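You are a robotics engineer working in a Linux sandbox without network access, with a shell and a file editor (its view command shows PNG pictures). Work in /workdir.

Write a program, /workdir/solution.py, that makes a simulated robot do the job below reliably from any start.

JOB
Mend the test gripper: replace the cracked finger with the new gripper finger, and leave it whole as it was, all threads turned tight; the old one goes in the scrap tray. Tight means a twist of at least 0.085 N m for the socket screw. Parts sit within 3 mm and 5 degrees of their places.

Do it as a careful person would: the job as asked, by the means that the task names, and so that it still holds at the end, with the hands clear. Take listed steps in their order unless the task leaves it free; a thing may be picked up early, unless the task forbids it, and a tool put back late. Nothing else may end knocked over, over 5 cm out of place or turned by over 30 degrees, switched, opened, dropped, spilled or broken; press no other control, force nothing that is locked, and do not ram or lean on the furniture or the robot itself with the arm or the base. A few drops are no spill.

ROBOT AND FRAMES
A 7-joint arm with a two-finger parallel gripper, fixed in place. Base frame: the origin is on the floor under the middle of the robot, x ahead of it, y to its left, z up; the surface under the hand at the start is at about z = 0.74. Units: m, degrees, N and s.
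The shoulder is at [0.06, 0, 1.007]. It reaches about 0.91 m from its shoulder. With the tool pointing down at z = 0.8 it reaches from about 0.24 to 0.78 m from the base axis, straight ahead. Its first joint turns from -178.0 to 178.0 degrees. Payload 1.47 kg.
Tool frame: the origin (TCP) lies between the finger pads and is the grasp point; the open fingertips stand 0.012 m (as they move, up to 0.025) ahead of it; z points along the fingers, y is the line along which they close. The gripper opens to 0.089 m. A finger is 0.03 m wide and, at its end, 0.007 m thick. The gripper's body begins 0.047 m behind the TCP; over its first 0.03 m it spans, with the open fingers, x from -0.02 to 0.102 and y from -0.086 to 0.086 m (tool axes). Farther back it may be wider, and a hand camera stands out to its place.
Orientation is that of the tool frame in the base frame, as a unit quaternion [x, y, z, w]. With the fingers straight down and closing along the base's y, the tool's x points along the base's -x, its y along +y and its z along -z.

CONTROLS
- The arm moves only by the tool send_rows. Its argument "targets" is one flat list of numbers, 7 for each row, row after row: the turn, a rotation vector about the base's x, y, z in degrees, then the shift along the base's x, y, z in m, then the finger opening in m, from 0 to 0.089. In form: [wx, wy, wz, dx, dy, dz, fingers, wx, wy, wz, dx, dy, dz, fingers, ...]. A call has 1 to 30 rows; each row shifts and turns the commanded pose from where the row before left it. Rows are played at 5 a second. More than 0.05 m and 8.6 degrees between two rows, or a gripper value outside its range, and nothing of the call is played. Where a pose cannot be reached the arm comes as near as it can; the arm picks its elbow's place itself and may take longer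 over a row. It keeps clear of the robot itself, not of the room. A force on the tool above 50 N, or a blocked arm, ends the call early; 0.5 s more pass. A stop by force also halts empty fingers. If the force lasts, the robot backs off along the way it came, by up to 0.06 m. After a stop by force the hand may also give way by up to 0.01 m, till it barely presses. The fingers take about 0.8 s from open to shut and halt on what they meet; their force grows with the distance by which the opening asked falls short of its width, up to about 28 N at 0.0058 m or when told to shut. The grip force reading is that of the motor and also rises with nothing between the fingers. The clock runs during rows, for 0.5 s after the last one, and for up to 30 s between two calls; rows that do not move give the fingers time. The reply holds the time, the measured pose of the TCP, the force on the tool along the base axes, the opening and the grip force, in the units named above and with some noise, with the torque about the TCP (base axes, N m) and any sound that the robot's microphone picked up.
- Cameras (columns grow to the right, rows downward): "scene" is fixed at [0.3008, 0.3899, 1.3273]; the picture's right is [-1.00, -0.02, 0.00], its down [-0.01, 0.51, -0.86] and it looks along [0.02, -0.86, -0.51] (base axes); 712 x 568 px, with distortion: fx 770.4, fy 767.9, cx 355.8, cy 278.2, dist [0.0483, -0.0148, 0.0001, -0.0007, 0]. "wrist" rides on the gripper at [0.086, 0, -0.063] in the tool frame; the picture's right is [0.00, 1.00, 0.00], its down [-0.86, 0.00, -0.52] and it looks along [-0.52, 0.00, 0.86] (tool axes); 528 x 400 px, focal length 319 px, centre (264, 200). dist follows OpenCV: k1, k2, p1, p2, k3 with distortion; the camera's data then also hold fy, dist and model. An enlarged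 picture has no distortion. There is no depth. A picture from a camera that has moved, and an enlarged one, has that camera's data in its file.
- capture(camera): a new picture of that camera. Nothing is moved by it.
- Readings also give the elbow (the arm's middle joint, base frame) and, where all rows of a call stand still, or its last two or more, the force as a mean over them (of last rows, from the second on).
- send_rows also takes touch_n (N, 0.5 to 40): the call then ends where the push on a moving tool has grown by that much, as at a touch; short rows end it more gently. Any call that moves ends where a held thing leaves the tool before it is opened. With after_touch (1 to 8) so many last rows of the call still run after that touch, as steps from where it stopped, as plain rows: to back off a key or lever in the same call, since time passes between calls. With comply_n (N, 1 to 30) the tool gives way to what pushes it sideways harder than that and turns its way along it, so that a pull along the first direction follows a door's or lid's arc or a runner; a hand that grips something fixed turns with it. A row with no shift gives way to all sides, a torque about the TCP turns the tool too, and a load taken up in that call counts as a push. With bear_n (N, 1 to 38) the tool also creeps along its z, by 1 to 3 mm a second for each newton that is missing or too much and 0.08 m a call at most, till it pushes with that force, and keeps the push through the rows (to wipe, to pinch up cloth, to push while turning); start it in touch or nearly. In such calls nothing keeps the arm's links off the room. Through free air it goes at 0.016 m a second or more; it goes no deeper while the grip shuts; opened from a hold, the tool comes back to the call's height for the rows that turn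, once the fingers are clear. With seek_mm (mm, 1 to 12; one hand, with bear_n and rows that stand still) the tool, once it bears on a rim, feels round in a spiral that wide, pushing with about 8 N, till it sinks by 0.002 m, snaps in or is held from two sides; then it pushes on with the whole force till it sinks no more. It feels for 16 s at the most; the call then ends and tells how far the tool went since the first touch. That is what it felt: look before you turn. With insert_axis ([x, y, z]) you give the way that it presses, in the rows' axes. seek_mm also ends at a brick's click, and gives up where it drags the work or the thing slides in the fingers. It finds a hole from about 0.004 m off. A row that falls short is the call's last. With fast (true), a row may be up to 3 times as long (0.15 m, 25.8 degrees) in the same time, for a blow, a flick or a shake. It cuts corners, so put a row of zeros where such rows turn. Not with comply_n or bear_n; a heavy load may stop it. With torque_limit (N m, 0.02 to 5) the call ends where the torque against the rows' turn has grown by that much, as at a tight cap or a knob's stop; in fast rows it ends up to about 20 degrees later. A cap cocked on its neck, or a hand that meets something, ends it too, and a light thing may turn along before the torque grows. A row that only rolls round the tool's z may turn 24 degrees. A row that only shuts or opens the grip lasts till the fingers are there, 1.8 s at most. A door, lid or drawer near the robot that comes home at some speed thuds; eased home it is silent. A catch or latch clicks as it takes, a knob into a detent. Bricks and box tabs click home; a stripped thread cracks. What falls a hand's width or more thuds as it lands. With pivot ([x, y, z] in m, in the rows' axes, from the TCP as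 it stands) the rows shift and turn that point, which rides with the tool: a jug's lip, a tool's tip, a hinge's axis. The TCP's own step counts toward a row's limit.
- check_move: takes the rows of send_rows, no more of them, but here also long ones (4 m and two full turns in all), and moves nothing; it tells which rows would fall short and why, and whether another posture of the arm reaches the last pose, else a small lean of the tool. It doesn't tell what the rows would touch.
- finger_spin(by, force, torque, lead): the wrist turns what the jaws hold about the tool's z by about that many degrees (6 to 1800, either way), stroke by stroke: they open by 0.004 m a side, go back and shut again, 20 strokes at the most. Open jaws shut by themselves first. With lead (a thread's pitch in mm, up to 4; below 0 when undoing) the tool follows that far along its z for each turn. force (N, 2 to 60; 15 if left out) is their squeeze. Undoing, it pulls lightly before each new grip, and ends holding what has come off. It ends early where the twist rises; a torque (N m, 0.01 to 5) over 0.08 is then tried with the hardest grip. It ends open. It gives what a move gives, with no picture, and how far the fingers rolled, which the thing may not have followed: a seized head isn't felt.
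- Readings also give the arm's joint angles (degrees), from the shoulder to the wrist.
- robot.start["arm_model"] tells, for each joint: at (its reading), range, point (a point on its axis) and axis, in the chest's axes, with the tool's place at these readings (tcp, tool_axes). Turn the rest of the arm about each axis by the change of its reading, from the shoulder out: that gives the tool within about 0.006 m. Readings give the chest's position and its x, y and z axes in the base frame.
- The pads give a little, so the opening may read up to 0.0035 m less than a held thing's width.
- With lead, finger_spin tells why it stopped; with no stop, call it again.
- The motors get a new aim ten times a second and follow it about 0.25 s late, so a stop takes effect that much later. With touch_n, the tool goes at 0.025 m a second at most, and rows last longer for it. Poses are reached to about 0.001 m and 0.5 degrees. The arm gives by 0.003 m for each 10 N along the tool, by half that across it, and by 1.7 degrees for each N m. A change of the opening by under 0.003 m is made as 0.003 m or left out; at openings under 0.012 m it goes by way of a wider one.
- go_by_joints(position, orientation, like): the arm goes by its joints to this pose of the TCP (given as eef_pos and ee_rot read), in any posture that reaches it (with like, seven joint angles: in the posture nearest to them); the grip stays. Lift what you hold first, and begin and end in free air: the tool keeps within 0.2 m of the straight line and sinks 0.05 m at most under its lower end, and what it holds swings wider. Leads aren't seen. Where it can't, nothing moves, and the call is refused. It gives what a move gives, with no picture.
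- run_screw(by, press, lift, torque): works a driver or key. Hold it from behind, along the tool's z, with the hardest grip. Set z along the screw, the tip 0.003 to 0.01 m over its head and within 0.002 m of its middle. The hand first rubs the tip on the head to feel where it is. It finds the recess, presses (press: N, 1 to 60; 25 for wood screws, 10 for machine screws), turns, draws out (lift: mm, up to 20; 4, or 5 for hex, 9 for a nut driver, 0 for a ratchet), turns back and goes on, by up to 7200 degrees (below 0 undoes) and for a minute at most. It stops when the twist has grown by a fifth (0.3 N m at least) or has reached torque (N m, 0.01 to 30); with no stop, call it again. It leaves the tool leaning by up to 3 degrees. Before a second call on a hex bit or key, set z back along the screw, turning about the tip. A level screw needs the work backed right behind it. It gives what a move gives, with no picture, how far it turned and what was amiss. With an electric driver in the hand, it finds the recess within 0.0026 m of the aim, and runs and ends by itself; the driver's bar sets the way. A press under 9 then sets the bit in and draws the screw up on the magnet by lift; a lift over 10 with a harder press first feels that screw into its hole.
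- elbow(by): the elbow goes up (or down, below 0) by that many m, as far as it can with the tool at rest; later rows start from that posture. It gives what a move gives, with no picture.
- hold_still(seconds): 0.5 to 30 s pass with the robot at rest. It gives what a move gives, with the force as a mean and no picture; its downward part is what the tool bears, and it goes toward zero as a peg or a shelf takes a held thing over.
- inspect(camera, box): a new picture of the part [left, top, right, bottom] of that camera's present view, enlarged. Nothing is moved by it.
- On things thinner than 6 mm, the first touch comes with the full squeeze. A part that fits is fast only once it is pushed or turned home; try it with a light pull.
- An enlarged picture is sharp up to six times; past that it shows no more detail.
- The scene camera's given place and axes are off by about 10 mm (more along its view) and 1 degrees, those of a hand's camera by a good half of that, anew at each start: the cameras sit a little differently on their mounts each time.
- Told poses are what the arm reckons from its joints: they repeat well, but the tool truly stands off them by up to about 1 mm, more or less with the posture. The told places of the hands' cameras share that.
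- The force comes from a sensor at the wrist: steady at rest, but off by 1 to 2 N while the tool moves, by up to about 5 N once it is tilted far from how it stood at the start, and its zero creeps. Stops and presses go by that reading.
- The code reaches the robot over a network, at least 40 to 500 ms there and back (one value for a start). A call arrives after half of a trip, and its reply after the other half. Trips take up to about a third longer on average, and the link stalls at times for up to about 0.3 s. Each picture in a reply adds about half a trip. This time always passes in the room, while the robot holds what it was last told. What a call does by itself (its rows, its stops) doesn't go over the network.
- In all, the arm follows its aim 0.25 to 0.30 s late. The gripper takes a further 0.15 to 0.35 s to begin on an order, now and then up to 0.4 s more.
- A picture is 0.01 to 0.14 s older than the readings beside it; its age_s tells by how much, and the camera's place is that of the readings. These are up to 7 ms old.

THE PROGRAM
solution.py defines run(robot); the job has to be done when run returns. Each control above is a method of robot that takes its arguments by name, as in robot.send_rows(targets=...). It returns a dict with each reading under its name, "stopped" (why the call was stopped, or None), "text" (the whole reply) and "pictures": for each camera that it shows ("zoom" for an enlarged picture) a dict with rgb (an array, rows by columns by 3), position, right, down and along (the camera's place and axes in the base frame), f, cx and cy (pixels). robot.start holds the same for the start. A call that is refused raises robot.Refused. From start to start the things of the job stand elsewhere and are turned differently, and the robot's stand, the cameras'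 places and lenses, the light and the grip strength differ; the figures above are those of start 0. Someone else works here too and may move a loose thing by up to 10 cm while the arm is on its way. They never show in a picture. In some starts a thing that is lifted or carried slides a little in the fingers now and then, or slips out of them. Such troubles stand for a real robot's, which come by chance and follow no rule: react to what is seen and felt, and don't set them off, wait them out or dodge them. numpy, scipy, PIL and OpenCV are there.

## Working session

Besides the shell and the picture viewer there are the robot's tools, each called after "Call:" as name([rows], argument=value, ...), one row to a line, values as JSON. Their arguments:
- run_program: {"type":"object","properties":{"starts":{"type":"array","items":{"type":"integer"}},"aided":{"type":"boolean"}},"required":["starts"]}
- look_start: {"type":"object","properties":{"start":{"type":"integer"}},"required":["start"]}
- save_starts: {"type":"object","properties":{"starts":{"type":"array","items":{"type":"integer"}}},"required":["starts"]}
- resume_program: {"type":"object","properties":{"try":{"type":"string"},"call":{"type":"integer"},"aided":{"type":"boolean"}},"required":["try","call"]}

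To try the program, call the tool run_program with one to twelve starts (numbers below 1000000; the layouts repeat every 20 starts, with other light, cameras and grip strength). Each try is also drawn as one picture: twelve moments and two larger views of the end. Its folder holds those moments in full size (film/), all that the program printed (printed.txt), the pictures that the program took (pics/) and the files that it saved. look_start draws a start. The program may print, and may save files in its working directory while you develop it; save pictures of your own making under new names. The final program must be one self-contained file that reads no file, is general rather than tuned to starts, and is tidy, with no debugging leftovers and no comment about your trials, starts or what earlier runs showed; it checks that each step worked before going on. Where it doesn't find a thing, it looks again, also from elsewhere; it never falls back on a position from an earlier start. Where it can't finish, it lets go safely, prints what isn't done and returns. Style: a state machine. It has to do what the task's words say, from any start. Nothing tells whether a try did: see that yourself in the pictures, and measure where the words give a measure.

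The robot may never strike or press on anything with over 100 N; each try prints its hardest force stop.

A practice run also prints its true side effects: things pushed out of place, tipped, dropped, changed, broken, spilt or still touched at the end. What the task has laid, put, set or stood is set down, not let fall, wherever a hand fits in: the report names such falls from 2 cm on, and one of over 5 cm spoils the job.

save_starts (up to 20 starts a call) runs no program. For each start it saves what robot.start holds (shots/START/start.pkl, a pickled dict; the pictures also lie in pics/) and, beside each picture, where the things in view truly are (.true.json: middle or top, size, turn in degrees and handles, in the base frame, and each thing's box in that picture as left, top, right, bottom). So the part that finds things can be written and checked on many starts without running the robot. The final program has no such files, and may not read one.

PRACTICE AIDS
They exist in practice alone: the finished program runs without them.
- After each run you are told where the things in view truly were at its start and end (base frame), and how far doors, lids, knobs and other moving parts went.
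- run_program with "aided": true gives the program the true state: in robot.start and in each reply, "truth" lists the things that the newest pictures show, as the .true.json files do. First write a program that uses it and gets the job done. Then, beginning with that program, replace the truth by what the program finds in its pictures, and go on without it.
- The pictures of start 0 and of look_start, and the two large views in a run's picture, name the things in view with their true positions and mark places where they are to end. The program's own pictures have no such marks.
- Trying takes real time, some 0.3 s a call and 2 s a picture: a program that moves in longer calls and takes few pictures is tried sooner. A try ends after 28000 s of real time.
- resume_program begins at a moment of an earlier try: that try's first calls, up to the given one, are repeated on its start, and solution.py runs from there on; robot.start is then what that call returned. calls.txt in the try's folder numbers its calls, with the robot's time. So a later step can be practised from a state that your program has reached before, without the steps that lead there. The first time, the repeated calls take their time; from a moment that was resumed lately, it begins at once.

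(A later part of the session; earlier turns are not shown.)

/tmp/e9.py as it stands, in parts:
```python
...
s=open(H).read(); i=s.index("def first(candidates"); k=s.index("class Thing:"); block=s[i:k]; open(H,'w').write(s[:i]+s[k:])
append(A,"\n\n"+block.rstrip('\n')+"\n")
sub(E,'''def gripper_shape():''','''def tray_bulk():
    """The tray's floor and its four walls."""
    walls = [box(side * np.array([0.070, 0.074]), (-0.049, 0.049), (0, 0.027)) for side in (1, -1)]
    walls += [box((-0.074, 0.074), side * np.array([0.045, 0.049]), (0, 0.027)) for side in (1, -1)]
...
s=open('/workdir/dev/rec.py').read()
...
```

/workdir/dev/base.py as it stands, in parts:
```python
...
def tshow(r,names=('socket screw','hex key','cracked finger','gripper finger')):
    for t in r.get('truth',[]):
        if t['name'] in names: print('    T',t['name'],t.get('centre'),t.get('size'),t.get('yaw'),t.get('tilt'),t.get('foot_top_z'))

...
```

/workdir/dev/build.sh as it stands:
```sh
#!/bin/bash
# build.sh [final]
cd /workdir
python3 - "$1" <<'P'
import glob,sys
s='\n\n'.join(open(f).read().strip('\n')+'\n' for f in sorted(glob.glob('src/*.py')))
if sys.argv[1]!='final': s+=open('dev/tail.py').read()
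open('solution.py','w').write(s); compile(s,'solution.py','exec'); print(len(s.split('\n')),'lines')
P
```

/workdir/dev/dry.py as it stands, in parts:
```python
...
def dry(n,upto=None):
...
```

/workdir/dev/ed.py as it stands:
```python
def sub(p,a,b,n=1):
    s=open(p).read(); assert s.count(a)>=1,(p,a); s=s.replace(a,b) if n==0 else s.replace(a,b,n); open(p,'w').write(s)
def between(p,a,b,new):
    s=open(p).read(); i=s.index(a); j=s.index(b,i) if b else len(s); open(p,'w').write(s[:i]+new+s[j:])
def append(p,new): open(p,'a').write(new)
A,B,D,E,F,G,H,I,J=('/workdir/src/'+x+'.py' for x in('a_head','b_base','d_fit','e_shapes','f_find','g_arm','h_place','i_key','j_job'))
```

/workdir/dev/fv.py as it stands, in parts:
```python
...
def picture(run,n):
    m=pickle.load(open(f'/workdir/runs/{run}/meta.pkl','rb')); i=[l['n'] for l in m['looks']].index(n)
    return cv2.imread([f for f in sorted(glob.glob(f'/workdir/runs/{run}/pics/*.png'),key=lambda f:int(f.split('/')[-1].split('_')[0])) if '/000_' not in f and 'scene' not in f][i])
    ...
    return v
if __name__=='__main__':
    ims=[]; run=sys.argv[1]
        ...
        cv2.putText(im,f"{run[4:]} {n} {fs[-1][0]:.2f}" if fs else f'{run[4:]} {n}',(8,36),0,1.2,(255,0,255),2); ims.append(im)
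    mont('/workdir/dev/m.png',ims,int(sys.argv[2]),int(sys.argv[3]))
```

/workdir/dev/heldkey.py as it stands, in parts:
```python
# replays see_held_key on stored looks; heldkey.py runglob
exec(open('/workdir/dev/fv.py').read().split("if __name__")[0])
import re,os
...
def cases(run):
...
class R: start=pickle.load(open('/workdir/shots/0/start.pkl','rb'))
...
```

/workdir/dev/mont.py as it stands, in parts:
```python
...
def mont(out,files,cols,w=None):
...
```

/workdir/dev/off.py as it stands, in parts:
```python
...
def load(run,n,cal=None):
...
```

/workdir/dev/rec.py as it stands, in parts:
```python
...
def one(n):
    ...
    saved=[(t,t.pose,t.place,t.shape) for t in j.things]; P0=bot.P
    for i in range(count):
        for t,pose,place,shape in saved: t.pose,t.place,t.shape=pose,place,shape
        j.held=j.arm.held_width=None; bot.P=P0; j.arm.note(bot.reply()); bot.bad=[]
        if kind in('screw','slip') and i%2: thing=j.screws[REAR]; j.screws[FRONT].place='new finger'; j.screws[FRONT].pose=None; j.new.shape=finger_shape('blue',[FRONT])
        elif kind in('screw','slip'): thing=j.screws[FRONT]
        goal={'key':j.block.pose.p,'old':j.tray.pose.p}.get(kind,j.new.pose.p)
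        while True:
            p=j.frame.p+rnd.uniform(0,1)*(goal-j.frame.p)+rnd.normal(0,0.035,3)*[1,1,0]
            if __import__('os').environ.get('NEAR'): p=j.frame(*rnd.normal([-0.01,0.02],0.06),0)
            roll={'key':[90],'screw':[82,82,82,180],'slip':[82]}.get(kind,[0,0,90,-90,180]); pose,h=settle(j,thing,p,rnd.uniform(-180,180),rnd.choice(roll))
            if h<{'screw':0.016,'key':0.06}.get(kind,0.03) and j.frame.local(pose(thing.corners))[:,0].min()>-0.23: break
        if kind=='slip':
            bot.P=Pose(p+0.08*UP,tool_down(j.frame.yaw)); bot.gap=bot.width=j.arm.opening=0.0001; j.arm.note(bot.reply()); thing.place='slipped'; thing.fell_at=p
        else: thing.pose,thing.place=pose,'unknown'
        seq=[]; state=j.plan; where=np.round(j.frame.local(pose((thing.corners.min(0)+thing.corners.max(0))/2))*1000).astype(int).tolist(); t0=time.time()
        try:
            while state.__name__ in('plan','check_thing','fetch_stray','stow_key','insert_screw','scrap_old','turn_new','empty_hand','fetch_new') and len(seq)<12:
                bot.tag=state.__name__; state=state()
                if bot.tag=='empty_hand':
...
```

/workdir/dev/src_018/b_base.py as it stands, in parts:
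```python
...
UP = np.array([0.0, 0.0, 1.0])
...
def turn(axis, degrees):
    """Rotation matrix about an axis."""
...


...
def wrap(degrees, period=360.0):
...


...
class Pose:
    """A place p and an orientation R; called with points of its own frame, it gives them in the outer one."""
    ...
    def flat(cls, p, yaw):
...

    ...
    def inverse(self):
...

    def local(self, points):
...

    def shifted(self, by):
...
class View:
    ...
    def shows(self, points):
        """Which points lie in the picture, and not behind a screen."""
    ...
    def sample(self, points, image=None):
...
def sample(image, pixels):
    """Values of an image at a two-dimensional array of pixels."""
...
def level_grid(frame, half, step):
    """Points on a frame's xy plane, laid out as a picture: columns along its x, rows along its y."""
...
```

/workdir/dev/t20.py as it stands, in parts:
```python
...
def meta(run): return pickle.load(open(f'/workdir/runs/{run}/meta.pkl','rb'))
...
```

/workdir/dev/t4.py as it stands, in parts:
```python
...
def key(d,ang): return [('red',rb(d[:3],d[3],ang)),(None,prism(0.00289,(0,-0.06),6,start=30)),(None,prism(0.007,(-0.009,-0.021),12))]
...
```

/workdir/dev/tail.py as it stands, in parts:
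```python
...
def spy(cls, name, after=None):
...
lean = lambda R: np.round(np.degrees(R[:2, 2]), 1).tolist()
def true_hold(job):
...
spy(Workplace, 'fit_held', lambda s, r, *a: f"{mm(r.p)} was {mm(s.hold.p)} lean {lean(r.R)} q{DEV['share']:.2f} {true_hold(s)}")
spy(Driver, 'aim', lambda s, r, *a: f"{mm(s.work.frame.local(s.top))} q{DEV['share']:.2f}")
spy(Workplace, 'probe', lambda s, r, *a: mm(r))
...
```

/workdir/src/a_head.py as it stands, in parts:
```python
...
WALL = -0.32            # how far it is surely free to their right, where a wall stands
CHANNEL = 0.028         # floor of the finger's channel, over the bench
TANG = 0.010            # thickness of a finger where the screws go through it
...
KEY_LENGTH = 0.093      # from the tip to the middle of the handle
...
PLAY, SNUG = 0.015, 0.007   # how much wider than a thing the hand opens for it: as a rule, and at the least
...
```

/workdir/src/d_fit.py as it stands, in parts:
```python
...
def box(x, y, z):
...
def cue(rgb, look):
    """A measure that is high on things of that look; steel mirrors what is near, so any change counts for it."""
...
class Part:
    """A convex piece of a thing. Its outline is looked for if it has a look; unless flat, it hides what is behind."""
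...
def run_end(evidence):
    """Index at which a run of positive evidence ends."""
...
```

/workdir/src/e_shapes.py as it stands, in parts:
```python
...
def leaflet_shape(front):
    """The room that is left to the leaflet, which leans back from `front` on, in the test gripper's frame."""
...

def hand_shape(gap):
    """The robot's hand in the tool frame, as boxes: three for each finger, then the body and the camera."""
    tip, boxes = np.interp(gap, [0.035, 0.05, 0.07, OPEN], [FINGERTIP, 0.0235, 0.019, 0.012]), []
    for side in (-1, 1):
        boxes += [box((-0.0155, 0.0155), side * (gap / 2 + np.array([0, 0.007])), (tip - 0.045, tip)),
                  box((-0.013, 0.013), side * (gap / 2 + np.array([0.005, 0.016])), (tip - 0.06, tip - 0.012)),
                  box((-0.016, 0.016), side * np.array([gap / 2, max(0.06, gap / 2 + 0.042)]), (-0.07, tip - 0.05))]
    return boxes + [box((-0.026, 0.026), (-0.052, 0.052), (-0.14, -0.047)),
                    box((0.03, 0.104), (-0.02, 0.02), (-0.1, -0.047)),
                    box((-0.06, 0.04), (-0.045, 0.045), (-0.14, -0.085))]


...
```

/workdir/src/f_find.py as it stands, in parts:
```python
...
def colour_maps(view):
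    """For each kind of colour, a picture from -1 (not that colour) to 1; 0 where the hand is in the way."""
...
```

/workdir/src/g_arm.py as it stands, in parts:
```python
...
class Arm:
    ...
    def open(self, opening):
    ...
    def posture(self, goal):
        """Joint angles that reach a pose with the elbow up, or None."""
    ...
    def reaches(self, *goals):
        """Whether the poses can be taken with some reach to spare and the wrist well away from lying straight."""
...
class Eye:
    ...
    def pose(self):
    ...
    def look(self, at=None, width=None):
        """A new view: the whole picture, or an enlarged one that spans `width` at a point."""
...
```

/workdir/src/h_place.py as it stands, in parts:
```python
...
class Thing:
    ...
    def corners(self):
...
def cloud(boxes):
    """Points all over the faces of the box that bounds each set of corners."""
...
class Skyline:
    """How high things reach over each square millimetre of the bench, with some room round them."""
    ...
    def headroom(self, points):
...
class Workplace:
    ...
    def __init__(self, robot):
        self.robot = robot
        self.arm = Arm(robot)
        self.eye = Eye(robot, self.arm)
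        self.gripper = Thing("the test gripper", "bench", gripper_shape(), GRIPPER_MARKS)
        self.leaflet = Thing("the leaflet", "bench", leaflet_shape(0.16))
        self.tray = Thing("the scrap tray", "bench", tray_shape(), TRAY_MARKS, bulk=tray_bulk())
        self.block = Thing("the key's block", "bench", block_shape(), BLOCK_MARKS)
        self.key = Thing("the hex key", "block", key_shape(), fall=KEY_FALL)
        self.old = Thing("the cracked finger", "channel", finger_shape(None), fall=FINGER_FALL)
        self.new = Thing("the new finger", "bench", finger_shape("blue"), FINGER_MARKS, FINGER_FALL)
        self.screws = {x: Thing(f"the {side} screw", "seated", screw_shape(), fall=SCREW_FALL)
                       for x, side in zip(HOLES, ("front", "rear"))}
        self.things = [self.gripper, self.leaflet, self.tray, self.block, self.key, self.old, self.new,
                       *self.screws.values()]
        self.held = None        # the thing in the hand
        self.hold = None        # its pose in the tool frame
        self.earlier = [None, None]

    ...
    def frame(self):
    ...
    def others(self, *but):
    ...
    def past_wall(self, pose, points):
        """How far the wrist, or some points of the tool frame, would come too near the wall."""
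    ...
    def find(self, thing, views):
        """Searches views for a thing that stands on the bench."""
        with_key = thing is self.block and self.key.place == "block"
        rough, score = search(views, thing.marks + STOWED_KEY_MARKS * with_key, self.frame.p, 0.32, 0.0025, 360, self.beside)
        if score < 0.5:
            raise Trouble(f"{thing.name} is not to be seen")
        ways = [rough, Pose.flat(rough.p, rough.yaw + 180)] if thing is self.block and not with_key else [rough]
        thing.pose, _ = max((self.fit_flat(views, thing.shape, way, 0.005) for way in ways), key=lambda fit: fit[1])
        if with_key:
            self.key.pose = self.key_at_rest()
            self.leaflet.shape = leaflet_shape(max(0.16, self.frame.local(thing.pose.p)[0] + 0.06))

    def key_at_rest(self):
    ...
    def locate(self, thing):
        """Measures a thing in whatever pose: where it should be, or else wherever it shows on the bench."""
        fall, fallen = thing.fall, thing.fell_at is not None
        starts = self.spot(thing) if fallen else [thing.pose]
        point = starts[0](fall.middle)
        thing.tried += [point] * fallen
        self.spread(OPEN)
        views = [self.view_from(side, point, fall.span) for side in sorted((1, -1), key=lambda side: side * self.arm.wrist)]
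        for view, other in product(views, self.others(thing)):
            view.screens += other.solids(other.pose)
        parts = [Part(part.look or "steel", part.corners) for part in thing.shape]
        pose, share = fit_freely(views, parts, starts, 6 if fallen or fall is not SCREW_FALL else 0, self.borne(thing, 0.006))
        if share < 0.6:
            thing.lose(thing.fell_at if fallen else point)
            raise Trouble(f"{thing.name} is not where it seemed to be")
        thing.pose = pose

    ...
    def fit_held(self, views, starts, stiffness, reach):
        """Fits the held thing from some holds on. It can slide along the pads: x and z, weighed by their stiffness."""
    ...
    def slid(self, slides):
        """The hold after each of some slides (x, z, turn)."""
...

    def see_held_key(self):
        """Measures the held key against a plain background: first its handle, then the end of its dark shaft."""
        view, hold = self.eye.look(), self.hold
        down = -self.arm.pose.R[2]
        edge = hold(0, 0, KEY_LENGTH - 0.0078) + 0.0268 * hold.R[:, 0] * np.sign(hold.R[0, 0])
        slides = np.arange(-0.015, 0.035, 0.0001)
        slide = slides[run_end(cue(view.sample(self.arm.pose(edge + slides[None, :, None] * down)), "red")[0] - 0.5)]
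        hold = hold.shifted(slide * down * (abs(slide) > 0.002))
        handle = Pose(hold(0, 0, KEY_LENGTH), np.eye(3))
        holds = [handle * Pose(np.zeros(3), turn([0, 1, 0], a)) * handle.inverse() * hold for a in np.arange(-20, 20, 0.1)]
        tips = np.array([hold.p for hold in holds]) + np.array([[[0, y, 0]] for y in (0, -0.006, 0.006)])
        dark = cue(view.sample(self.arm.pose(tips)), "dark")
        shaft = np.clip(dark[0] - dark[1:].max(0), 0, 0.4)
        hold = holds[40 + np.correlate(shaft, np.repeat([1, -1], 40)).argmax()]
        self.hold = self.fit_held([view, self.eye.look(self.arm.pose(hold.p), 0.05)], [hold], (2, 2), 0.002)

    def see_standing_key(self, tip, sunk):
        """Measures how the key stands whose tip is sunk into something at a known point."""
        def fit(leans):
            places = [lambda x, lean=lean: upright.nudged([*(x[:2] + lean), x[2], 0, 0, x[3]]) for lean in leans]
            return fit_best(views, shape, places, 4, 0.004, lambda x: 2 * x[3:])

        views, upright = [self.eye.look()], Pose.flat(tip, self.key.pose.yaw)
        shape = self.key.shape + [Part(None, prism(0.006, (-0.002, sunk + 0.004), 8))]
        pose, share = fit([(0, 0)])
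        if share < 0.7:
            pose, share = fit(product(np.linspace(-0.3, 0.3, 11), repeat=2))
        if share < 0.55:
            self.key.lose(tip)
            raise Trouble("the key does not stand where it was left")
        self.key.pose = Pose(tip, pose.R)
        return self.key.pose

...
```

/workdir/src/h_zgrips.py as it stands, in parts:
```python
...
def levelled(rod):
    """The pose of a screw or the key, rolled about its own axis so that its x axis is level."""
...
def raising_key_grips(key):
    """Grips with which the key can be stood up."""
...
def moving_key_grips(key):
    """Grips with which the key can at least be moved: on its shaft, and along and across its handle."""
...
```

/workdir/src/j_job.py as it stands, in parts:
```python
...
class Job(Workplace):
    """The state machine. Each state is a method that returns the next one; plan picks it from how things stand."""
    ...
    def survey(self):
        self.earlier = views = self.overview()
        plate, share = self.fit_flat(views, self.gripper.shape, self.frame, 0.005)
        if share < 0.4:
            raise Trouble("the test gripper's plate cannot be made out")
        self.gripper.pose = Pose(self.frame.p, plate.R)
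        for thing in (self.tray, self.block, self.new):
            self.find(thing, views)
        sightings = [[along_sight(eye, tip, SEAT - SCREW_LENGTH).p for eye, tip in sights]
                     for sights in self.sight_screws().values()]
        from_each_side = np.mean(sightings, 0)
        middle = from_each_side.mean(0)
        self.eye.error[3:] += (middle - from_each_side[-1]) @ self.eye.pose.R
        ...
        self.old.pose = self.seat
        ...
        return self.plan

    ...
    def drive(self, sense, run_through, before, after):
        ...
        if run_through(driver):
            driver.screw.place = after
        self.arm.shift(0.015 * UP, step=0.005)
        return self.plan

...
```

```bash
cd /workdir; cat > /tmp/e1.py <<'EOF'
exec(open('/workdir/dev/ed.py').read())
between(H,"    def see_held_key(self):","    def see_standing_key",'''    def sight_key(self, view, hold):
        """A hold of the key, slid down to where a view shows its handle, and swung to where it shows its dark tip."""
        down = -self.arm.pose.R[2]
        edge = hold(0, 0, KEY_LENGTH - 0.0078) + 0.0268 * hold.R[:, 0] * np.sign(hold.R[0, 0])
        slides = np.arange(-0.025, 0.045, 0.0001)
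        slide = slides[run_end(cue(view.sample(self.arm.pose(edge + slides[None, :, None] * down)), "red")[0] - 0.5)]
        hold = hold.shifted(slide * down * (abs(slide) > 0.002))
        handle = Pose(hold(0, 0, KEY_LENGTH), np.eye(3))
        swings = [Pose(handle.p, turn([0, 1, 0], angle)) for angle in np.arange(-25, 25, 0.1)]
        holds = [swing * handle.inverse() * hold for swing in swings]
        tips = np.array([hold.p for hold in holds]) + np.array([[[0, y, 0]] for y in (0, -0.006, 0.006)])
        dark = cue(view.sample(self.arm.pose(tips)), "dark")
        shaft = np.clip(dark[0] - dark[1:].max(0), 0, 0.4)
        return holds[40 + np.correlate(shaft, np.repeat([1, -1], 40)).argmax()]

    def see_held_key(self):
        """Measures the held key against a plain background."""
        view = self.eye.look()
        holds = [self.sight_key(view, hold) for hold in self.slid((x, 0, 0) for x in (0, -0.01, 0.01, -0.02, 0.02))]
        self.hold = self.fit_held([view, self.eye.look(self.arm.pose(holds[0].p), 0.05)], holds, (2, 2), 0.002)

''')
EOF
python3 /tmp/e1.py; export OMP_NUM_THREADS=1; time python3 dev/heldkey.py 018 020 021 022
```

```text
289 median 0.8 p90 2.9199999999999986 >4: 20 time 0.12802768166089964
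(6.2, '022_start47', 161, [3.1, 0.2, 86.4], [1.6, 0.2, -6.0], 15, 13, 0.1)
(6.9, '022_start47', 197, [4.5, 0.1, 86.0], [2.7, -0.3, -6.4], 7, 7, 0.1)
(7.0, '022_start47', 233, [4.3, 0.6, 85.1], [3.0, 0.3, -6.3], 7, 7, 0.2)
(7.2, '022_start47', 269, [3.9, -0.2, 85.6], [3.9, 0.3, -6.1], 7, 8, 0.1)
(7.3, '022_start47', 251, [3.9, 0.2, 85.3], [3.1, 0.5, -6.6], 7, 8, 0.1)
(7.4, '018_start4', 179, [-23.9, -0.9, 86.5], [3.7, 1.1, -6.4], 10, 12, 0.2)
(8.1, '022_start47', 287, [5.1, 0.7, 83.4], [3.9, 0.7, -7.2], 7, 8, 0.1)
(8.5, '022_start47', 305, [5.7, 0.8, 83.2], [4.1, -0.1, -7.4], 8, 9, 0.1)
(13.0, '021_start19', 161, [-5.3, -1.1, 102.7], [-7.8, -0.8, 10.4], 5, 3, 0.2)
(13.6, '021_start26', 179, [-5.5, -0.5, 107.8], [-6.6, 0.2, 11.9], 3, 1, 0.1)
(14.8, '020_start4', 98, [-5.5, 1.2, 104.8], [-8.9, -0.1, 11.8], 3, 0, 0.1)
(20.5, '020_start19', 42, [-27.1, -0.6, 109.1], [-11.4, -0.8, 17.0], 2, 0, 0.1)
(20.6, '018_start19', 45, [-26.7, -0.8, 108.5], [-11.2, -0.7, 17.3], 2, 0, 0.1)
(20.8, '022_start19', 42, [-26.8, -0.5, 109.0], [-10.8, -0.1, 17.7], 2, 0, 0.1)
(32.1, '022_start46', 66, [-12.0, -0.2, 125.3], [-16.8, -0.8, 27.3], 5, 1, 0.1)
(32.4, '018_start9', 43, [-12.5, 1.0, 123.3], [-17.3, 0.1, 27.4], 5, 1, 0.1)
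real	0m28.968s
user	0m56.149s
sys	0m0.709s
```

```bash
cd /workdir; cat > /tmp/e1.py <<'EOF'
exec(open('/workdir/dev/ed.py').read())
between(H,"    def sight_key(self, view, hold):","    def see_standing_key",'''    def by_handle(self, view, holds):
        """Of some holds that bring the front edge of the key's handle ever farther ahead, the one that a view shows."""
        edges = [self.hold(0.0268 * np.sign(self.hold.R[0, 0]), 0, KEY_LENGTH - 0.0078)]
        edges = [edges + [hold(self.hold.local(edges[0])) for hold in holds]]
        return holds[0]

''')
between(H,"    def by_handle(self, view, holds):","    def see_standing_key",'''    def match_handle(self, view, holds):
        """Takes on the hold that a view shows, of some that bring the key's handle ever farther up in the picture."""
        edge = [0.0268 * np.sign(self.hold.R[0, 0]), 0, KEY_LENGTH - 0.0078]
        redness = cue(view.sample(self.arm.pose([[hold([edge])[0] for hold in holds]])), "red")[0]
        hold = holds[run_end(redness - 0.5)]
        if np.linalg.norm(hold([edge]) - self.hold([edge])) > 0.002:
            self.hold = hold

    def see_key_lean(self):
        """Measures how the held key leans in the jaws while a socket keeps its tip in place."""
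        leans = [turn([0, 1, 0], angle) for angle in np.arange(20, -20, -0.1)]
        self.match_handle(self.eye.look(), [Pose(self.hold.p, lean @ self.hold.R) for lean in leans])

    def see_held_key(self):
        """Measures the held key against a plain background: first its handle, then the end of its dark shaft."""
        view, down = self.eye.look(), -self.arm.pose.R[2]
        self.match_handle(view, [self.hold.shifted(slide * down) for slide in np.arange(-0.015, 0.035, 0.0001)])
        handle = Pose(self.hold(0, 0, KEY_LENGTH), np.eye(3))
        holds = [Pose(handle.p, turn([0, 1, 0], angle)) * handle.inverse() * self.hold for angle in np.arange(-20, 20, 0.1)]
        tips = np.array([hold.p for hold in holds]) + np.array([[[0, y, 0]] for y in (0, -0.006, 0.006)])
        dark = cue(view.sample(self.arm.pose(tips)), "dark")
        shaft = np.clip(dark[0] - dark[1:].max(0), 0, 0.4)
        hold = holds[40 + np.correlate(shaft, np.repeat([1, -1], 40)).argmax()]
        self.hold = self.fit_held([view, self.eye.look(self.arm.pose(hold.p), 0.05)], [hold], (2, 2), 0.002)

''')
sub(J,'''            driver.screw.place = after
''','''            driver.screw.place = after
        self.see_key_lean()
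''')
sub('/workdir/dev/tail.py',"spy(Driver, 'aim'","spy(Workplace, 'see_key_lean', lambda s, r: f\"lean {lean(s.hold.R)} {true_hold(s)}\")\nspy(Driver, 'aim'")
EOF
python3 /tmp/e1.py; export OMP_NUM_THREADS=1; python3 dev/heldkey.py 018 020 021 | head -8; cat > /tmp/t.py <<'EOF'
exec(open('/workdir/dev/heldkey.py').read().split("def one")[0])
for run,n,a,b,true in cases('022_start47')[:4]+cases('022_start41')[:3]:
    j=Job(R); j.arm.pose=Pose(*a['tool']); j.held=j.key; j.hold=Pose(*a['hold'][1:]); vs=[view(run,n-1),view(run,n)]
    j.eye.look=lambda at=None,w=None: vs[at is not None]
    j.see_key_lean(); l=np.degrees(j.hold.R[0,2]); j.see_held_key(); print(run,n,round(l,1),(j.hold.p*1000).round(1),(j.hold(0,0,0.051)*1000).round(1),true)
EOF
python3 /tmp/t.py; cat dev/dry.py
```

```text
211 median 0.7 p90 2.7 >4: 3 time 0.0
(2.8, '020_start41', 302, [-17.8, 0.3, 93.1], [-1.7, 0.8, 2.2], 1, 0, 0.0)
(2.8, '021_start5', 419, [-1.0, -0.3, 95.0], [-1.5, -0.8, 2.3], 0, 0, 0.0)
(2.9, '020_start41', 152, [0.6, 0.0, 90.5], [1.0, -0.1, -2.7], 4, 5, 0.0)
(2.9, '020_start47', 386, [-2.4, -0.8, 102.8], [-1.4, -1.2, 2.6], 1, 1, 0.0)
(2.9, '021_start2', 504, [-1.6, 0.0, 118.2], [-1.6, -0.7, 2.4], 1, 1, 0.0)
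(2.9, '021_start47', 159, [0.7, 0.0, 89.9], [0.7, -0.2, -2.8], 1, 1, 0.0)
(3.2, '021_start5', 457, [-1.1, -0.3, 95.2], [-1.6, -1.0, 2.8], 1, 0, 0.0)
022_start47 42 -0.3 [ 0.1  0.2 92.9] [-0.1  0.1 41.9] [ 0.4 -0.  41.7]
022_start47 106 1.5 [ 1.6 -0.5 93.4] [ 2.2 -0.5 42.4] [ 0.4 -0.1 44.7]
022_start47 161 -12.9 [-0.6  0.  93.1] [-12.1  -0.   43.4] [-11.4   0.   43.1]
022_start47 179 -7.3 [ 8.2  0.6 78. ] [ 1.4  0.6 27.5] [-10.6  -0.2  43.7]
022_start41 42 10.3 [-16.    0.   91.1] [-7.  -0.  40.8] [-6.8 -0.1 41.4]
022_start41 95 -0.0 [ 0.   0.4 93.4] [-0.1  0.4 42.4] [-0.7  0.2 42.7]
022_start41 150 3.5 [ 3.7 -0.3 93.2] [ 4.6 -0.3 42.2] [-0.3 -0.6 55.5]
# kinematic dry run: vision and touch are stubbed; checks the flow, reach and clearances for all layouts
exec(open('/workdir/dev/off.py').read())
import traceback
def truth(s):
    T={}
    for f in glob.glob(f'/workdir/shots/{s}/pics/*.true.json'):
        for t in json.load(open(f))['things']: T.setdefault(t['name'],[]).append(t)
    return T
KEYS={1:None,4:(0.1476,-0.1394,-89.7),6:(0.05,-0.16,-80),9:(0.1,-0.17,-90),10:(0.05,-0.16,-90),12:(0.05,-0.16,-90),16:(0.084,-0.163,-94),19:(0.1,-0.16,-90)}
class Bot:
    class Refused(Exception): pass
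    def __init__(s,n):
        s.start=pickle.load(open(f'/workdir/shots/{n}/start.pkl','rb')); s.P=Pose(s.start['eef_pos'],Rotation.from_quat(s.start['ee_rot']).as_matrix()); s.gap=0.089; s.t=0; s.bad=[]; s.free=True; s.tq=0
    def reply(s,stop=None):
        q=s.job.arm.posture(s.P) if not s.free else None
        w=q[6] if q is not None else wrap(s.job.arm.bearing(s.P.p)-s.P.yaw)
        return {'eef_pos':s.P.p,'ee_rot':Rotation.from_matrix(s.P.R).as_quat(),'ft_force':[0,0,0],'wrist_torque':[0,0,s.tq],'finger_gap':s.gap,'joint angles':[0]*6+[w],'stopped':stop,'elbow':np.array([0.06,0,1.3]),'text':''}
    def go_by_joints(s,position,orientation,like): s.P=Pose(position,Rotation.from_quat(orientation).as_matrix()); s.free=False; return s.reply()
    def elbow(s,by): return s.reply()
    def capture(s,camera): return {'pictures':s.start['pictures']}
    def send_rows(s,targets,pivot=None,**k):
        rows=np.reshape(targets,(-1,7)); assert 1<=len(rows)<=30; s.t+=len(rows)*0.2+1.1; j=s.job; stop=None; s.tq=0
        piv=s.P.p+pivot if pivot else None
        for r in rows:
            roll=np.linalg.norm(np.cross(r[:3],s.P.R[:,2]))<0.1 and not r[3:6].any()
            assert np.linalg.norm(r[:3])<=(24.01 if roll else 8.6) and np.linalg.norm(r[3:6])<=0.05,r
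            R=Rotation.from_rotvec(r[:3],degrees=True).as_matrix(); s.P=Pose((s.P.p if piv is None else piv+R@(s.P.p-piv))+r[3:6],R@s.P.R)
            if not s.free and not roll:
                q=j.arm.posture(s.P)
                if q is None or q[5]<5 or abs(q[6])>176: s.bad.append((s.tag,np.round(j.frame.local(s.P.p),3).tolist() if j.frame else 0,None if q is None else np.round(q[4:]).tolist(),'yaw',round(wrap(s.P.yaw-j.arm.bearing(s.P.p))),'z',np.round(s.P.R[:,2]@turn(UP,j.arm.bearing(s.P.p)),2).tolist(),'r',round(np.hypot(*(s.P.p-j.arm.shoulder)[:2]),3),'w',round(np.linalg.norm(s.P(0,0,-WRIST_BACK)-j.arm.shoulder),3),len(s.bad)))
        s.gap=rows[-1,6] or s.width
        if 'bear_n' in k and pivot: s.P=s.P.shifted(UP*(s.drv.top[2]-SOCKET-j.held_pose().p[2]+j.arm.pose.p[2]-s.P.p[2]))
        if k.get('torque_limit')==0.12 and not pivot and s.drv.turned>1700: stop='asked'; s.tq=0.25
        return s.reply(stop)
def dry(n,upto=None):
    T=truth(n); F=true_fixture(T); bot=Bot(n); j=bot.job=Job(bot); j.gripper.pose=j.leaflet.pose=F
    t=T['gripper finger'][0]; P=Pose.flat([*t['centre'][:2],BENCH],t['yaw']+90); NF=Pose(P(0.037,-0.003,0),P.R)
    if 'hex key' in T: k=T['hex key'][0]; B=Pose.flat([*k['centre'][:2],BENCH],k['yaw']); B=Pose(B(-KEY_HOLE,0,0),B.R)
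    else: B=F*Pose.flat([*KEYS[n][:2],0],KEYS[n][2])
    G=globals()
    def search(views,marks,around,*a):
        m=marks[0][0]
        if marks is GRIPPER_MARKS: return F,1
        if m=='red' and len(views)==1: return Pose.flat(around,j.key.pose.yaw),1
        return {'blue':NF,'cream':B,'red':F*Pose.flat([-0.021,0.204,0],0)}[m],1
    G['search']=search
    def fit(views,parts,place,count,*a):
        if count==2:
            g=place(np.zeros(2))
            if j.held: return g,1
            x=min(HOLES,key=lambda x:abs(F.local(g.p)[0]-x)); up=FREE*(j.screws[x].place in('free','started'))
            return along_sight(views[0].pose.p-0.018*UP,g.shifted((up-FREE/2)*UP),g.p[2]),1
        return place(np.zeros(count)),1
    G['fit_shape']=fit; G['fit_best']=lambda v,p,pl,*a:fit(v,p,pl[len(pl)//2] if len(pl)!=27 else pl[10],*a); G['fit_mount']=lambda v,g:(np.zeros(6),g,0)
    class V: pass
    def look(at=None,width=None): v=V(); v.screens=[]; v.pose=j.eye.pose; return v
    j.eye.look=look
    grasp=j.grasp
    def g(thing,width):
        bot.width=width; grasp(thing,width)
    j.grasp=g
    j.see_held_key=lambda:None
    def gauge(yaw):
        j.travel(j.tool_for(Pose.flat(j.frame(-0.04,-0.068,0.068),yaw))); j.travel(j.tool_for(Pose.flat(j.frame(0,0,0.06),yaw)))
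    j.gauge_key=gauge
    def locate(thing):
        j.spread(OPEN)
        for side in sorted((1,-1),key=lambda side:side*j.arm.wrist): j.view_from(side,thing.pose(thing.fall.middle),0.1)
    j.locate=locate
    class D(Driver0):
        def __init__(s,*a): super().__init__(*a); bot.drv=s
    G['Driver']=D; seq=[]
    state=j.find_gripper
    try:
        while state:
            if state.__name__==upto: return j,bot
            bot.tag=state.__name__; state=state()
            if bot.tag!='plan': seq.append(bot.tag)
            if bot.tag=='take_key': seq.append(f"<{np.degrees(np.arcsin(j.hold.R[0,2])):.0f},{wrap(j.arm.pose.yaw-F.yaw):.0f}>")
            if bot.tag=='turn_new': seq.append(f"<{np.round(F.local(j.new.pose.p),2)[:2]},{wrap(j.new.pose.yaw-F.yaw):.0f}>")
            if len(seq)>60: break
    except Trouble as e: seq.append(f'!! {bot.tag} {e}')
    except Exception: print(traceback.format_exc()[-600:])
    print(n,f't{bot.t:.0f}',' '.join(x for x in seq if x[0] in '<!' or x in('finish','turn_new','give_up')),j.left_to_do(),len(bot.bad),bot.bad[:3])
Driver0=Driver
for n in map(int,sys.argv[1:]) if sys.argv[1:] else range(20): dry(n)
```

```bash
cd /workdir; sed -i 's/    j.see_held_key=lambda:None/    j.see_held_key=j.see_key_lean=lambda:None/' dev/dry.py; cat > /tmp/t.py <<'EOF'
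src=open('/workdir/dev/dry.py').read().rsplit('for n in',1)[0]; exec(src)
j,bot=dry(15,'take_screw')
m=pickle.load(open('/workdir/runs/022_start55/meta.pkl','rb'))
j.key.pose=levelled(Pose(*m['fits'][-1]['pose'])); j.key.place='astray'
print(j.frame.local(j.key.pose.p),j.frame.local(j.key.pose(0,0,KEY_LENGTH)), j.frame.local(j.block.pose.p))
sk=Skyline(j.others(j.key),0.002)
for name,gs in (('raise',raising_key_grips(j.key.pose)),('move',moving_key_grips(j.key.pose))):
    c=Counter()
    for pose,w in gs:
        hand=cloud(hand_shape(w+SNUG)); q=j.arm.posture(pose)
        c[(name,w,round(np.degrees(np.arccos(-pose.R[2,2]))),'clear' if sk.headroom(pose(hand))>-0.002 else 'HIT','WALL' if j.past_wall(pose,hand) else '', 'reach' if j.arm.reaches(pose,pose.shifted(0.04*UP)) else 'NO' if q is None else str(np.round(q[4:]/10)*10))]+=1
    for k,v in c.items(): print(k,v)
EOF
python3 /tmp/t.py; sed -n 60,72p src/e_shapes.py
```

```text
[ 0.13334319 -0.25425224  0.01026358] [ 0.10612963 -0.16550593  0.00456148] [-0.04766008 -0.17114685  0.        ]
('raise', 0.005, 45, 'HIT', 'WALL', 'NO') 1
('raise', 0.005, 45, 'HIT', '', 'reach') 1
('raise', 0.005, 55, 'HIT', 'WALL', 'NO') 1
('raise', 0.005, 55, 'HIT', '', '[-80.  40. 110.]') 1
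('raise', 0.005, 35, 'HIT', 'WALL', 'NO') 1
('raise', 0.005, 35, 'HIT', '', 'reach') 1
('move', 0.005, 0, 'HIT', '', 'NO') 18
('move', 0.005, 0, 'HIT', 'WALL', 'NO') 18
('move', 0.005, 20, 'HIT', '', 'NO') 8
('move', 0.005, 20, 'HIT', '', '[-20.  60.  60.]') 1
('move', 0.005, 20, 'HIT', 'WALL', 'NO') 13
('move', 0.005, 45, 'HIT', 'WALL', 'NO') 7
('move', 0.005, 45, 'HIT', '', 'reach') 7
('move', 0.005, 20, 'HIT', '', '[ -20.   60. -120.]') 2
('move', 0.056, 0, 'HIT', '', 'NO') 6
('move', 0.056, 20, 'HIT', '', 'NO') 2
('move', 0.056, 20, 'HIT', '', 'reach') 2
('move', 0.056, 45, 'HIT', 'WALL', 'NO') 1
('move', 0.056, 45, 'HIT', '', 'reach') 1
('move', 0.018, 0, 'HIT', '', 'NO') 3
('move', 0.018, 0, 'clear', '', 'NO') 1
              box((-0.100, 0.030), (0.056, 0.080), (0.028, 0.048)),
              box((-0.025, 0.030), (-0.013, 0.013), (0, 0.028)),
              box((-0.003, 0.030), (-0.022, 0.092), (0, 0.014)),
              box((-0.091, -0.079), (-0.014, 0.082), (0, 0.028))]
    solids += [prism(0.005, (0, 0.014), 8, at) for at in product((-0.096, 0.124), (-0.036, 0.104))]
    return [Part("steel", box((-0.106, 0.134), (-0.046, 0.114), [0.006]))] + [Part(None, corners) for corners in solids]


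def leaflet_shape(front):
    """The room that is left to the leaflet, which leans back from `front` on, in the test gripper's frame."""
    return [Part(None, box((front + 0.03 * i, 0.45), (-0.3, 0.3), (0, 0.06 + 0.065 * i))) for i in range(4)]
```

```bash
cd /workdir; cat > /tmp/t.py <<'EOF'
exec(open('/workdir/dev/fv.py').read().split("if __name__")[0])
seen={}
for f in sorted(glob.glob('/workdir/runs/0[12][0-9]_*/meta.pkl')):
    run=f.split('/')[-2]
    if int(run[:3])<17: continue
    n=int(run.split('start')[1])%20
    if n in seen: continue
    m=pickle.load(open(f,'rb')); F=Pose(*m['looks'][-1]['frame'])
    t=[t for l in m['looks'] for t in l['truth'] or [] if t['name']=='leaflet']
    if t: seen[n]=run; t=t[0]; print(n,run,np.round(F.local(t['centre']),3),t['size'],round(wrap(t['yaw']+90-F.yaw)),t.get('tilt'),t.get('foot_top_z'))
ims=[]
for n in sorted(seen)[:20]:
    run=seen[n]; m=pickle.load(open(f'/workdir/runs/{run}/meta.pkl','rb')); F=Pose(*m['looks'][-1]['frame'])
    ns=[l['n'] for l in m['looks'] if l['tag']=='survey'][:2]; vs=[view(run,k) for k in ns]
    grid=level_grid(Pose(F(0.1,0,0),F.R@turn(UP,-90)@np.diag([1,-1,-1])),(0.4,0.2),0.002)
    a,b=[v.sample(grid) for v in vs]; im=np.where(b.sum(-1,keepdims=True)>0,b,a); im[:,:200]=np.where(a.sum(-1,keepdims=True)>0,a,b)[:,:200]
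    im=np.ascontiguousarray(np.uint8(im[:,:,::-1])); cv2.line(im,(50,70),(350,70),(255,0,255),1); cv2.putText(im,str(n),(4,20),0,0.7,(0,255,255),2); ims.append(im)
mont('/workdir/dev/m.png',ims,4,330)
EOF
python3 /tmp/t.py
```

```text
1 017_start1 [ 0.296 -0.054  0.133] [0.42, 0.193, 0.265] 12 0 [0.74, 1.005]
15 017_start15 [0.325 0.079 0.133] [0.42, 0.193, 0.265] -8 0 [0.74, 1.005]
17 017_start17 [0.302 0.01  0.133] [0.42, 0.193, 0.265] 5 0 [0.74, 1.005]
19 017_start19 [0.322 0.015 0.133] [0.42, 0.193, 0.265] 4 0 [0.74, 1.005]
2 017_start2 [0.327 0.04  0.133] [0.42, 0.193, 0.265] 0 0 [0.74, 1.005]
6 017_start26 [0.245 0.017 0.133] [0.42, 0.193, 0.265] -1 0 [0.74, 1.005]
4 017_start4 [0.341 0.083 0.133] [0.42, 0.193, 0.265] 1 0 [0.74, 1.005]
5 017_start5 [ 0.262 -0.061  0.133] [0.42, 0.193, 0.265] 2 0 [0.74, 1.005]
9 017_start9 [ 0.257 -0.067  0.133] [0.42, 0.193, 0.265] -14 0 [0.74, 1.005]
3 018_start43 [0.273 0.101 0.133] [0.42, 0.193, 0.265] 3 0 [0.74, 1.005]
7 019_start47 [0.277 0.124 0.133] [0.42, 0.193, 0.265] -8 0 [0.74, 1.005]
8 019_start48 [ 0.303 -0.034  0.133] [0.42, 0.193, 0.265] 0 0 [0.74, 1.005]
10 019_start50 [ 0.239 -0.063  0.133] [0.42, 0.193, 0.265] -11 0 [0.74, 1.005]
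12 019_start52 [0.296 0.074 0.133] [0.42, 0.193, 0.265] 15 0 [0.74, 1.005]
14 019_start54 [0.277 0.084 0.133] [0.42, 0.193, 0.265] 0 0 [0.74, 1.005]
0 022_start20 [0.247 0.119 0.133] [0.42, 0.193, 0.265] 4 0 [0.74, 1.005]
```

View /workdir/dev/m.png

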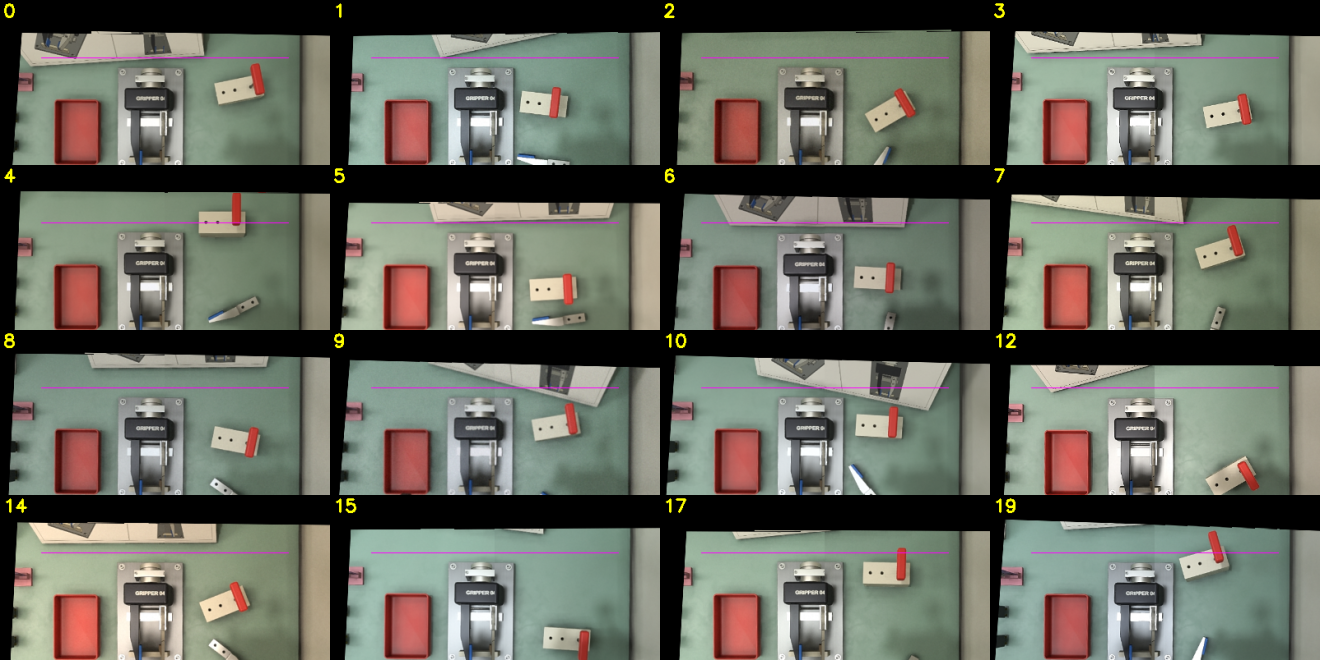

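```bash
cd /workdir; cat > /tmp/e1.py <<'EOF'
exec(open('/workdir/dev/ed.py').read())
between(E,"def leaflet_shape(front):","def hand_shape",'''def leaflet_shape(fronts):
    """The room left to the leaflet, in the test gripper's frame: in each of its strips it leans back from a front on."""
    return [Part(None, box((front + 0.03 * i, 0.45), (y - 0.03, y + 0.03), (0, 0.06 + 0.065 * i)))
            for y, front in zip(np.linspace(-0.3, 0.3, LEAFLET_STRIPS), fronts) for i in range(4)]


''')
sub(A,"CHANNEL = 0.028 ","LEAFLET_FRONT, LEAFLET_STRIPS = 0.16, 11    # how far it is free behind them; the leaflet's foot is sought in strips\nCHANNEL = 0.028 ")
sub(H,"leaflet_shape(0.16))","leaflet_shape([LEAFLET_FRONT] * LEAFLET_STRIPS))")
sub(H,'''            self.leaflet.shape = leaflet_shape(max(0.16, self.frame.local(thing.pose.p)[0] + 0.06))
''','''
    def see_leaflet(self, views):
        """Finds the leaflet's foot: where the bare bench ends behind the test gripper and the key's block."""
        grid = level_grid(Pose(self.frame(LEAFLET_FRONT + 0.03, 0, 0), self.frame.R), (0.03, 0.33), 0.003)
        bare = sum(view.sample(grid, colour_maps(view)["bench"]) for view in views) + 0.05
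        fronts = [LEAFLET_FRONT + 0.003 * min(map(run_end, strip)) for strip in np.array_split(bare, LEAFLET_STRIPS)]
        self.leaflet.shape = leaflet_shape(np.maximum(fronts, self.frame.local(self.block.pose.p)[0] + 0.06))
''')
sub(H,"product(views, self.others(thing)):","product(views, self.others(thing, self.leaflet)):")
sub(J,'''            self.find(thing, views)
        sightings''','''            self.find(thing, views)
        self.see_leaflet(views)
        sightings''')
sub('/workdir/dev/dry.py',"    j.see_held_key=","""    def leaf(views):
        c,y=LEAF[n][:2],LEAF[n][2]; L=Pose.flat([*c,0],y); pts=L(np.array([[-0.0965,v,0] for v in np.arange(-0.21,0.211,0.005)]))
        fr=[min([0.22]+[p[0] for p in pts if abs(p[1]-v)<0.04]) for v in np.linspace(-0.3,0.3,11)]
        j.leaflet.shape=leaflet_shape(np.maximum(fr,max(0.16,F.local(B.p)[0]+0.06)))
    j.see_leaflet=leaf
    j.see_held_key=""")
sub('/workdir/dev/dry.py',"class Bot:","""LEAF={1:(.296,-.054,12),15:(.325,.079,-8),17:(.302,.01,5),19:(.322,.015,4),2:(.327,.04,0),6:(.245,.017,-1),4:(.341,.083,1),5:(.262,-.061,2),9:(.257,-.067,-14),3:(.273,.101,3),7:(.277,.124,-8),8:(.303,-.034,0),10:(.239,-.063,-11),12:(.296,.074,15),14:(.277,.084,0),0:(.247,.119,4),11:(.26,0,0),13:(.26,0,0),16:(.26,0,0),18:(.26,0,0)}
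class Bot:""")
EOF
python3 /tmp/e1.py; cat > /tmp/t2.py <<'EOF'
exec(open('/workdir/dev/fv.py').read().split("if __name__")[0])
class R: start=pickle.load(open('/workdir/shots/0/start.pkl','rb'))
bad=0
for f in sorted(glob.glob('/workdir/runs/0[12][0-9]_*/meta.pkl')):
    run=f.split('/')[-2]
    if int(run[:3])<17: continue
    m=pickle.load(open(f,'rb')); F=Pose(*m['looks'][-1]['frame'])
    T={t['name']:t for l in m['looks'] for t in l['truth'] or []}
    if 'leaflet' not in T: continue
    j=Job(R); j.gripper.pose=F; j.block.pose=Pose.flat(F(0,0,0),0)
    j.see_leaflet([view(run,l['n']) for l in [l for l in m['looks'] if l['tag']=='survey'][:2]])
    fr=np.array([p.corners[:,0].min() for p in j.leaflet.shape[::4]])
    L=Pose.flat([*F.local(T['leaflet']['centre'])[:2],0],wrap(T['leaflet']['yaw']+90-F.yaw)); pts=L(np.array([[-0.0965,v,0] for v in np.arange(-0.21,0.211,0.005)]))
    tr=np.maximum([min([0.22]+[p[0] for p in pts if abs(p[1]-v)<0.03]) for v in np.linspace(-0.3,0.3,11)],0.16)
    d=np.round((fr-tr)*1000).astype(int)
    if d.max()>8 or d[1:-1].min()<-25: print(run,d.tolist())
EOF
python3 /tmp/t2.py; sed -i 's/^j,bot=dry(15/j,bot=dry(15/' /tmp/t.py; cat > /tmp/t.py <<'EOF'
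src=open('/workdir/dev/dry.py').read().rsplit('for n in',1)[0]; exec(src)
j,bot=dry(15,'take_screw')
m=pickle.load(open('/workdir/runs/022_start55/meta.pkl','rb'))
j.key.pose=levelled(Pose(*m['fits'][-1]['pose'])); j.key.place='astray'
state=j.plan
for i in range(12):
    bot.tag=state.__name__; print(bot.tag,end=' '); state=state()
print(bot.bad)
EOF
python3 /tmp/t.py
```

```text
017_start17 [-60, 0, 1, 6, 11, 4, 3, 2, 1, 2, 0]
017_start4 [-60, 0, -60, 0, 0, 0, 0, 0, 0, 0, 0]
017_start5 [-12, -4, -2, -3, -1, 1, 0, 0, -48, 0, 0]
018_start17 [-60, 0, 1, 6, 11, 4, 3, 2, 1, 2, 0]
018_start4 [-60, 0, -60, 0, 0, 0, 0, 0, 0, 0, 0]
018_start44 [-60, -12, -60, 0, 0, 0, 0, 0, 0, 0, 0]
018_start5 [-10, -3, -1, 0, -1, 1, 2, 0, -42, 0, 0]
019_start45 [-10, -3, -1, 1, -1, 1, -1, 0, -42, 0, 0]
019_start64 [-60, 0, -60, 0, 0, 0, 0, 0, 0, 0, 0]
020_start17 [-60, 0, 0, 5, 11, 4, 3, 2, 2, 2, 0]
020_start4 [-60, 0, -60, 0, 0, 0, 0, 0, 0, 0, 0]
020_start45 [-11, 0, 1, 0, -1, 1, 0, 0, -42, 0, 0]
020_start5 [-12, -1, -2, 0, -1, 1, 0, 0, -45, 0, 0]
021_start17 [-60, 0, 1, 6, 11, 4, 3, 2, 1, 1, 0]
021_start45 [-11, 0, -1, 0, -1, 1, -1, 0, -39, 0, 0]
021_start5 [-10, -3, -1, 1, -1, 1, 2, 0, -39, 0, 0]
022_start45 [-11, 0, -1, 0, -1, 1, 0, 0, -42, 0, 0]
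022_start5 [-12, -1, 1, 0, -1, 1, 0, 0, -45, 0, 0]
plan fetch_stray plan stow_key plan check_thing plan take_screw plan insert_screw plan check_thing []
```

```bash
cd /workdir; cat > /tmp/e1.py <<'EOF'
exec(open('/workdir/dev/ed.py').read())
sub(A,"0.16, 11 ","0.16, 10 ")
sub(E,"np.linspace(-0.3, 0.3, LEAFLET_STRIPS)","np.linspace(-0.27, 0.27, LEAFLET_STRIPS)")
sub(H,"(0.03, 0.33), 0.003)","(0.03, 0.3), 0.003)")
sub('/workdir/dev/dry.py',"np.linspace(-0.3,0.3,11)","np.linspace(-0.27,0.27,10)")
sub('/workdir/dev/rec.py',"rnd.normal(0,0.035,3)","rnd.normal(0,float(__import__('os').environ.get('SIG',0.035)),3)")
sub('/workdir/dev/rec.py',".min()>-0.23: break",".min()>-0.23 and j.frame.local(pose(thing.corners))[:,1].min()>-0.325: break")
EOF
python3 /tmp/e1.py; export OMP_NUM_THREADS=1; python3 dev/dry.py | cut -c1-150; time SIG=0.09 N=30 timeout 500 python3 dev/rec.py key 6
```

```text
0 t791 <0,12> <-0,12> finish [] 0 []
1 t789 <10,-7> <10,-7> finish [] 0 []
2 t820 turn_new <[-0.14 -0.15],-90> <0,31> <0,31> finish [] 0 []
3 t785 <0,11> <0,11> finish [] 0 []
4 t782 <15,0> <15,0> finish [] 0 []
5 t812 turn_new <[-0.07 -0.2 ],0> <0,4> <-0,4> finish [] 0 []
6 t839 turn_new <[-0.12 -0.17],-180> <-0,10> <0,10> finish [] 0 []
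7 t781 <0,18> <-0,18> finish [] 0 []
8 t777 <0,-10> <0,-10> finish [] 0 []
9 t784 <10,0> <10,0> finish [] 0 []
10 t783 <0,0> <0,-0> finish [] 0 []
11 t789 <0,10> <-0,10> finish [] 0 []
12 t827 turn_new <[-0.14  0.  ],-90> <-0,0> <0,0> finish [] 0 []
13 t775 <0,5> <-0,5> finish [] 0 []
14 t769 <0,22> <0,22> finish [] 0 []
15 t828 turn_new <[-0.16 -0.2 ],-120> <0,-3> <0,-3> finish [] 0 []
16 t785 <0,-4> <0,-4> finish [] 0 []
17 t776 <-0,-1> <-0,-1> finish [] 0 []
18 t827 turn_new <[-0.07 -0.2 ],-120> <-0,12> <-0,12> finish [] 0 []
19 t800 <10,0> <10,0> finish [] 0 []
real	8m20.012s
user	0m0.220s
sys	0m0.038s
```

```bash
cd /workdir; dev/build.sh; cp solution.py dev/sol_023.py; export OMP_NUM_THREADS=1; (SIG=0.09 N=30 V=1 nice python3 dev/rec.py key 6 > /tmp/reckey.txt 2>&1 &)
```

```text
2129 lines
```

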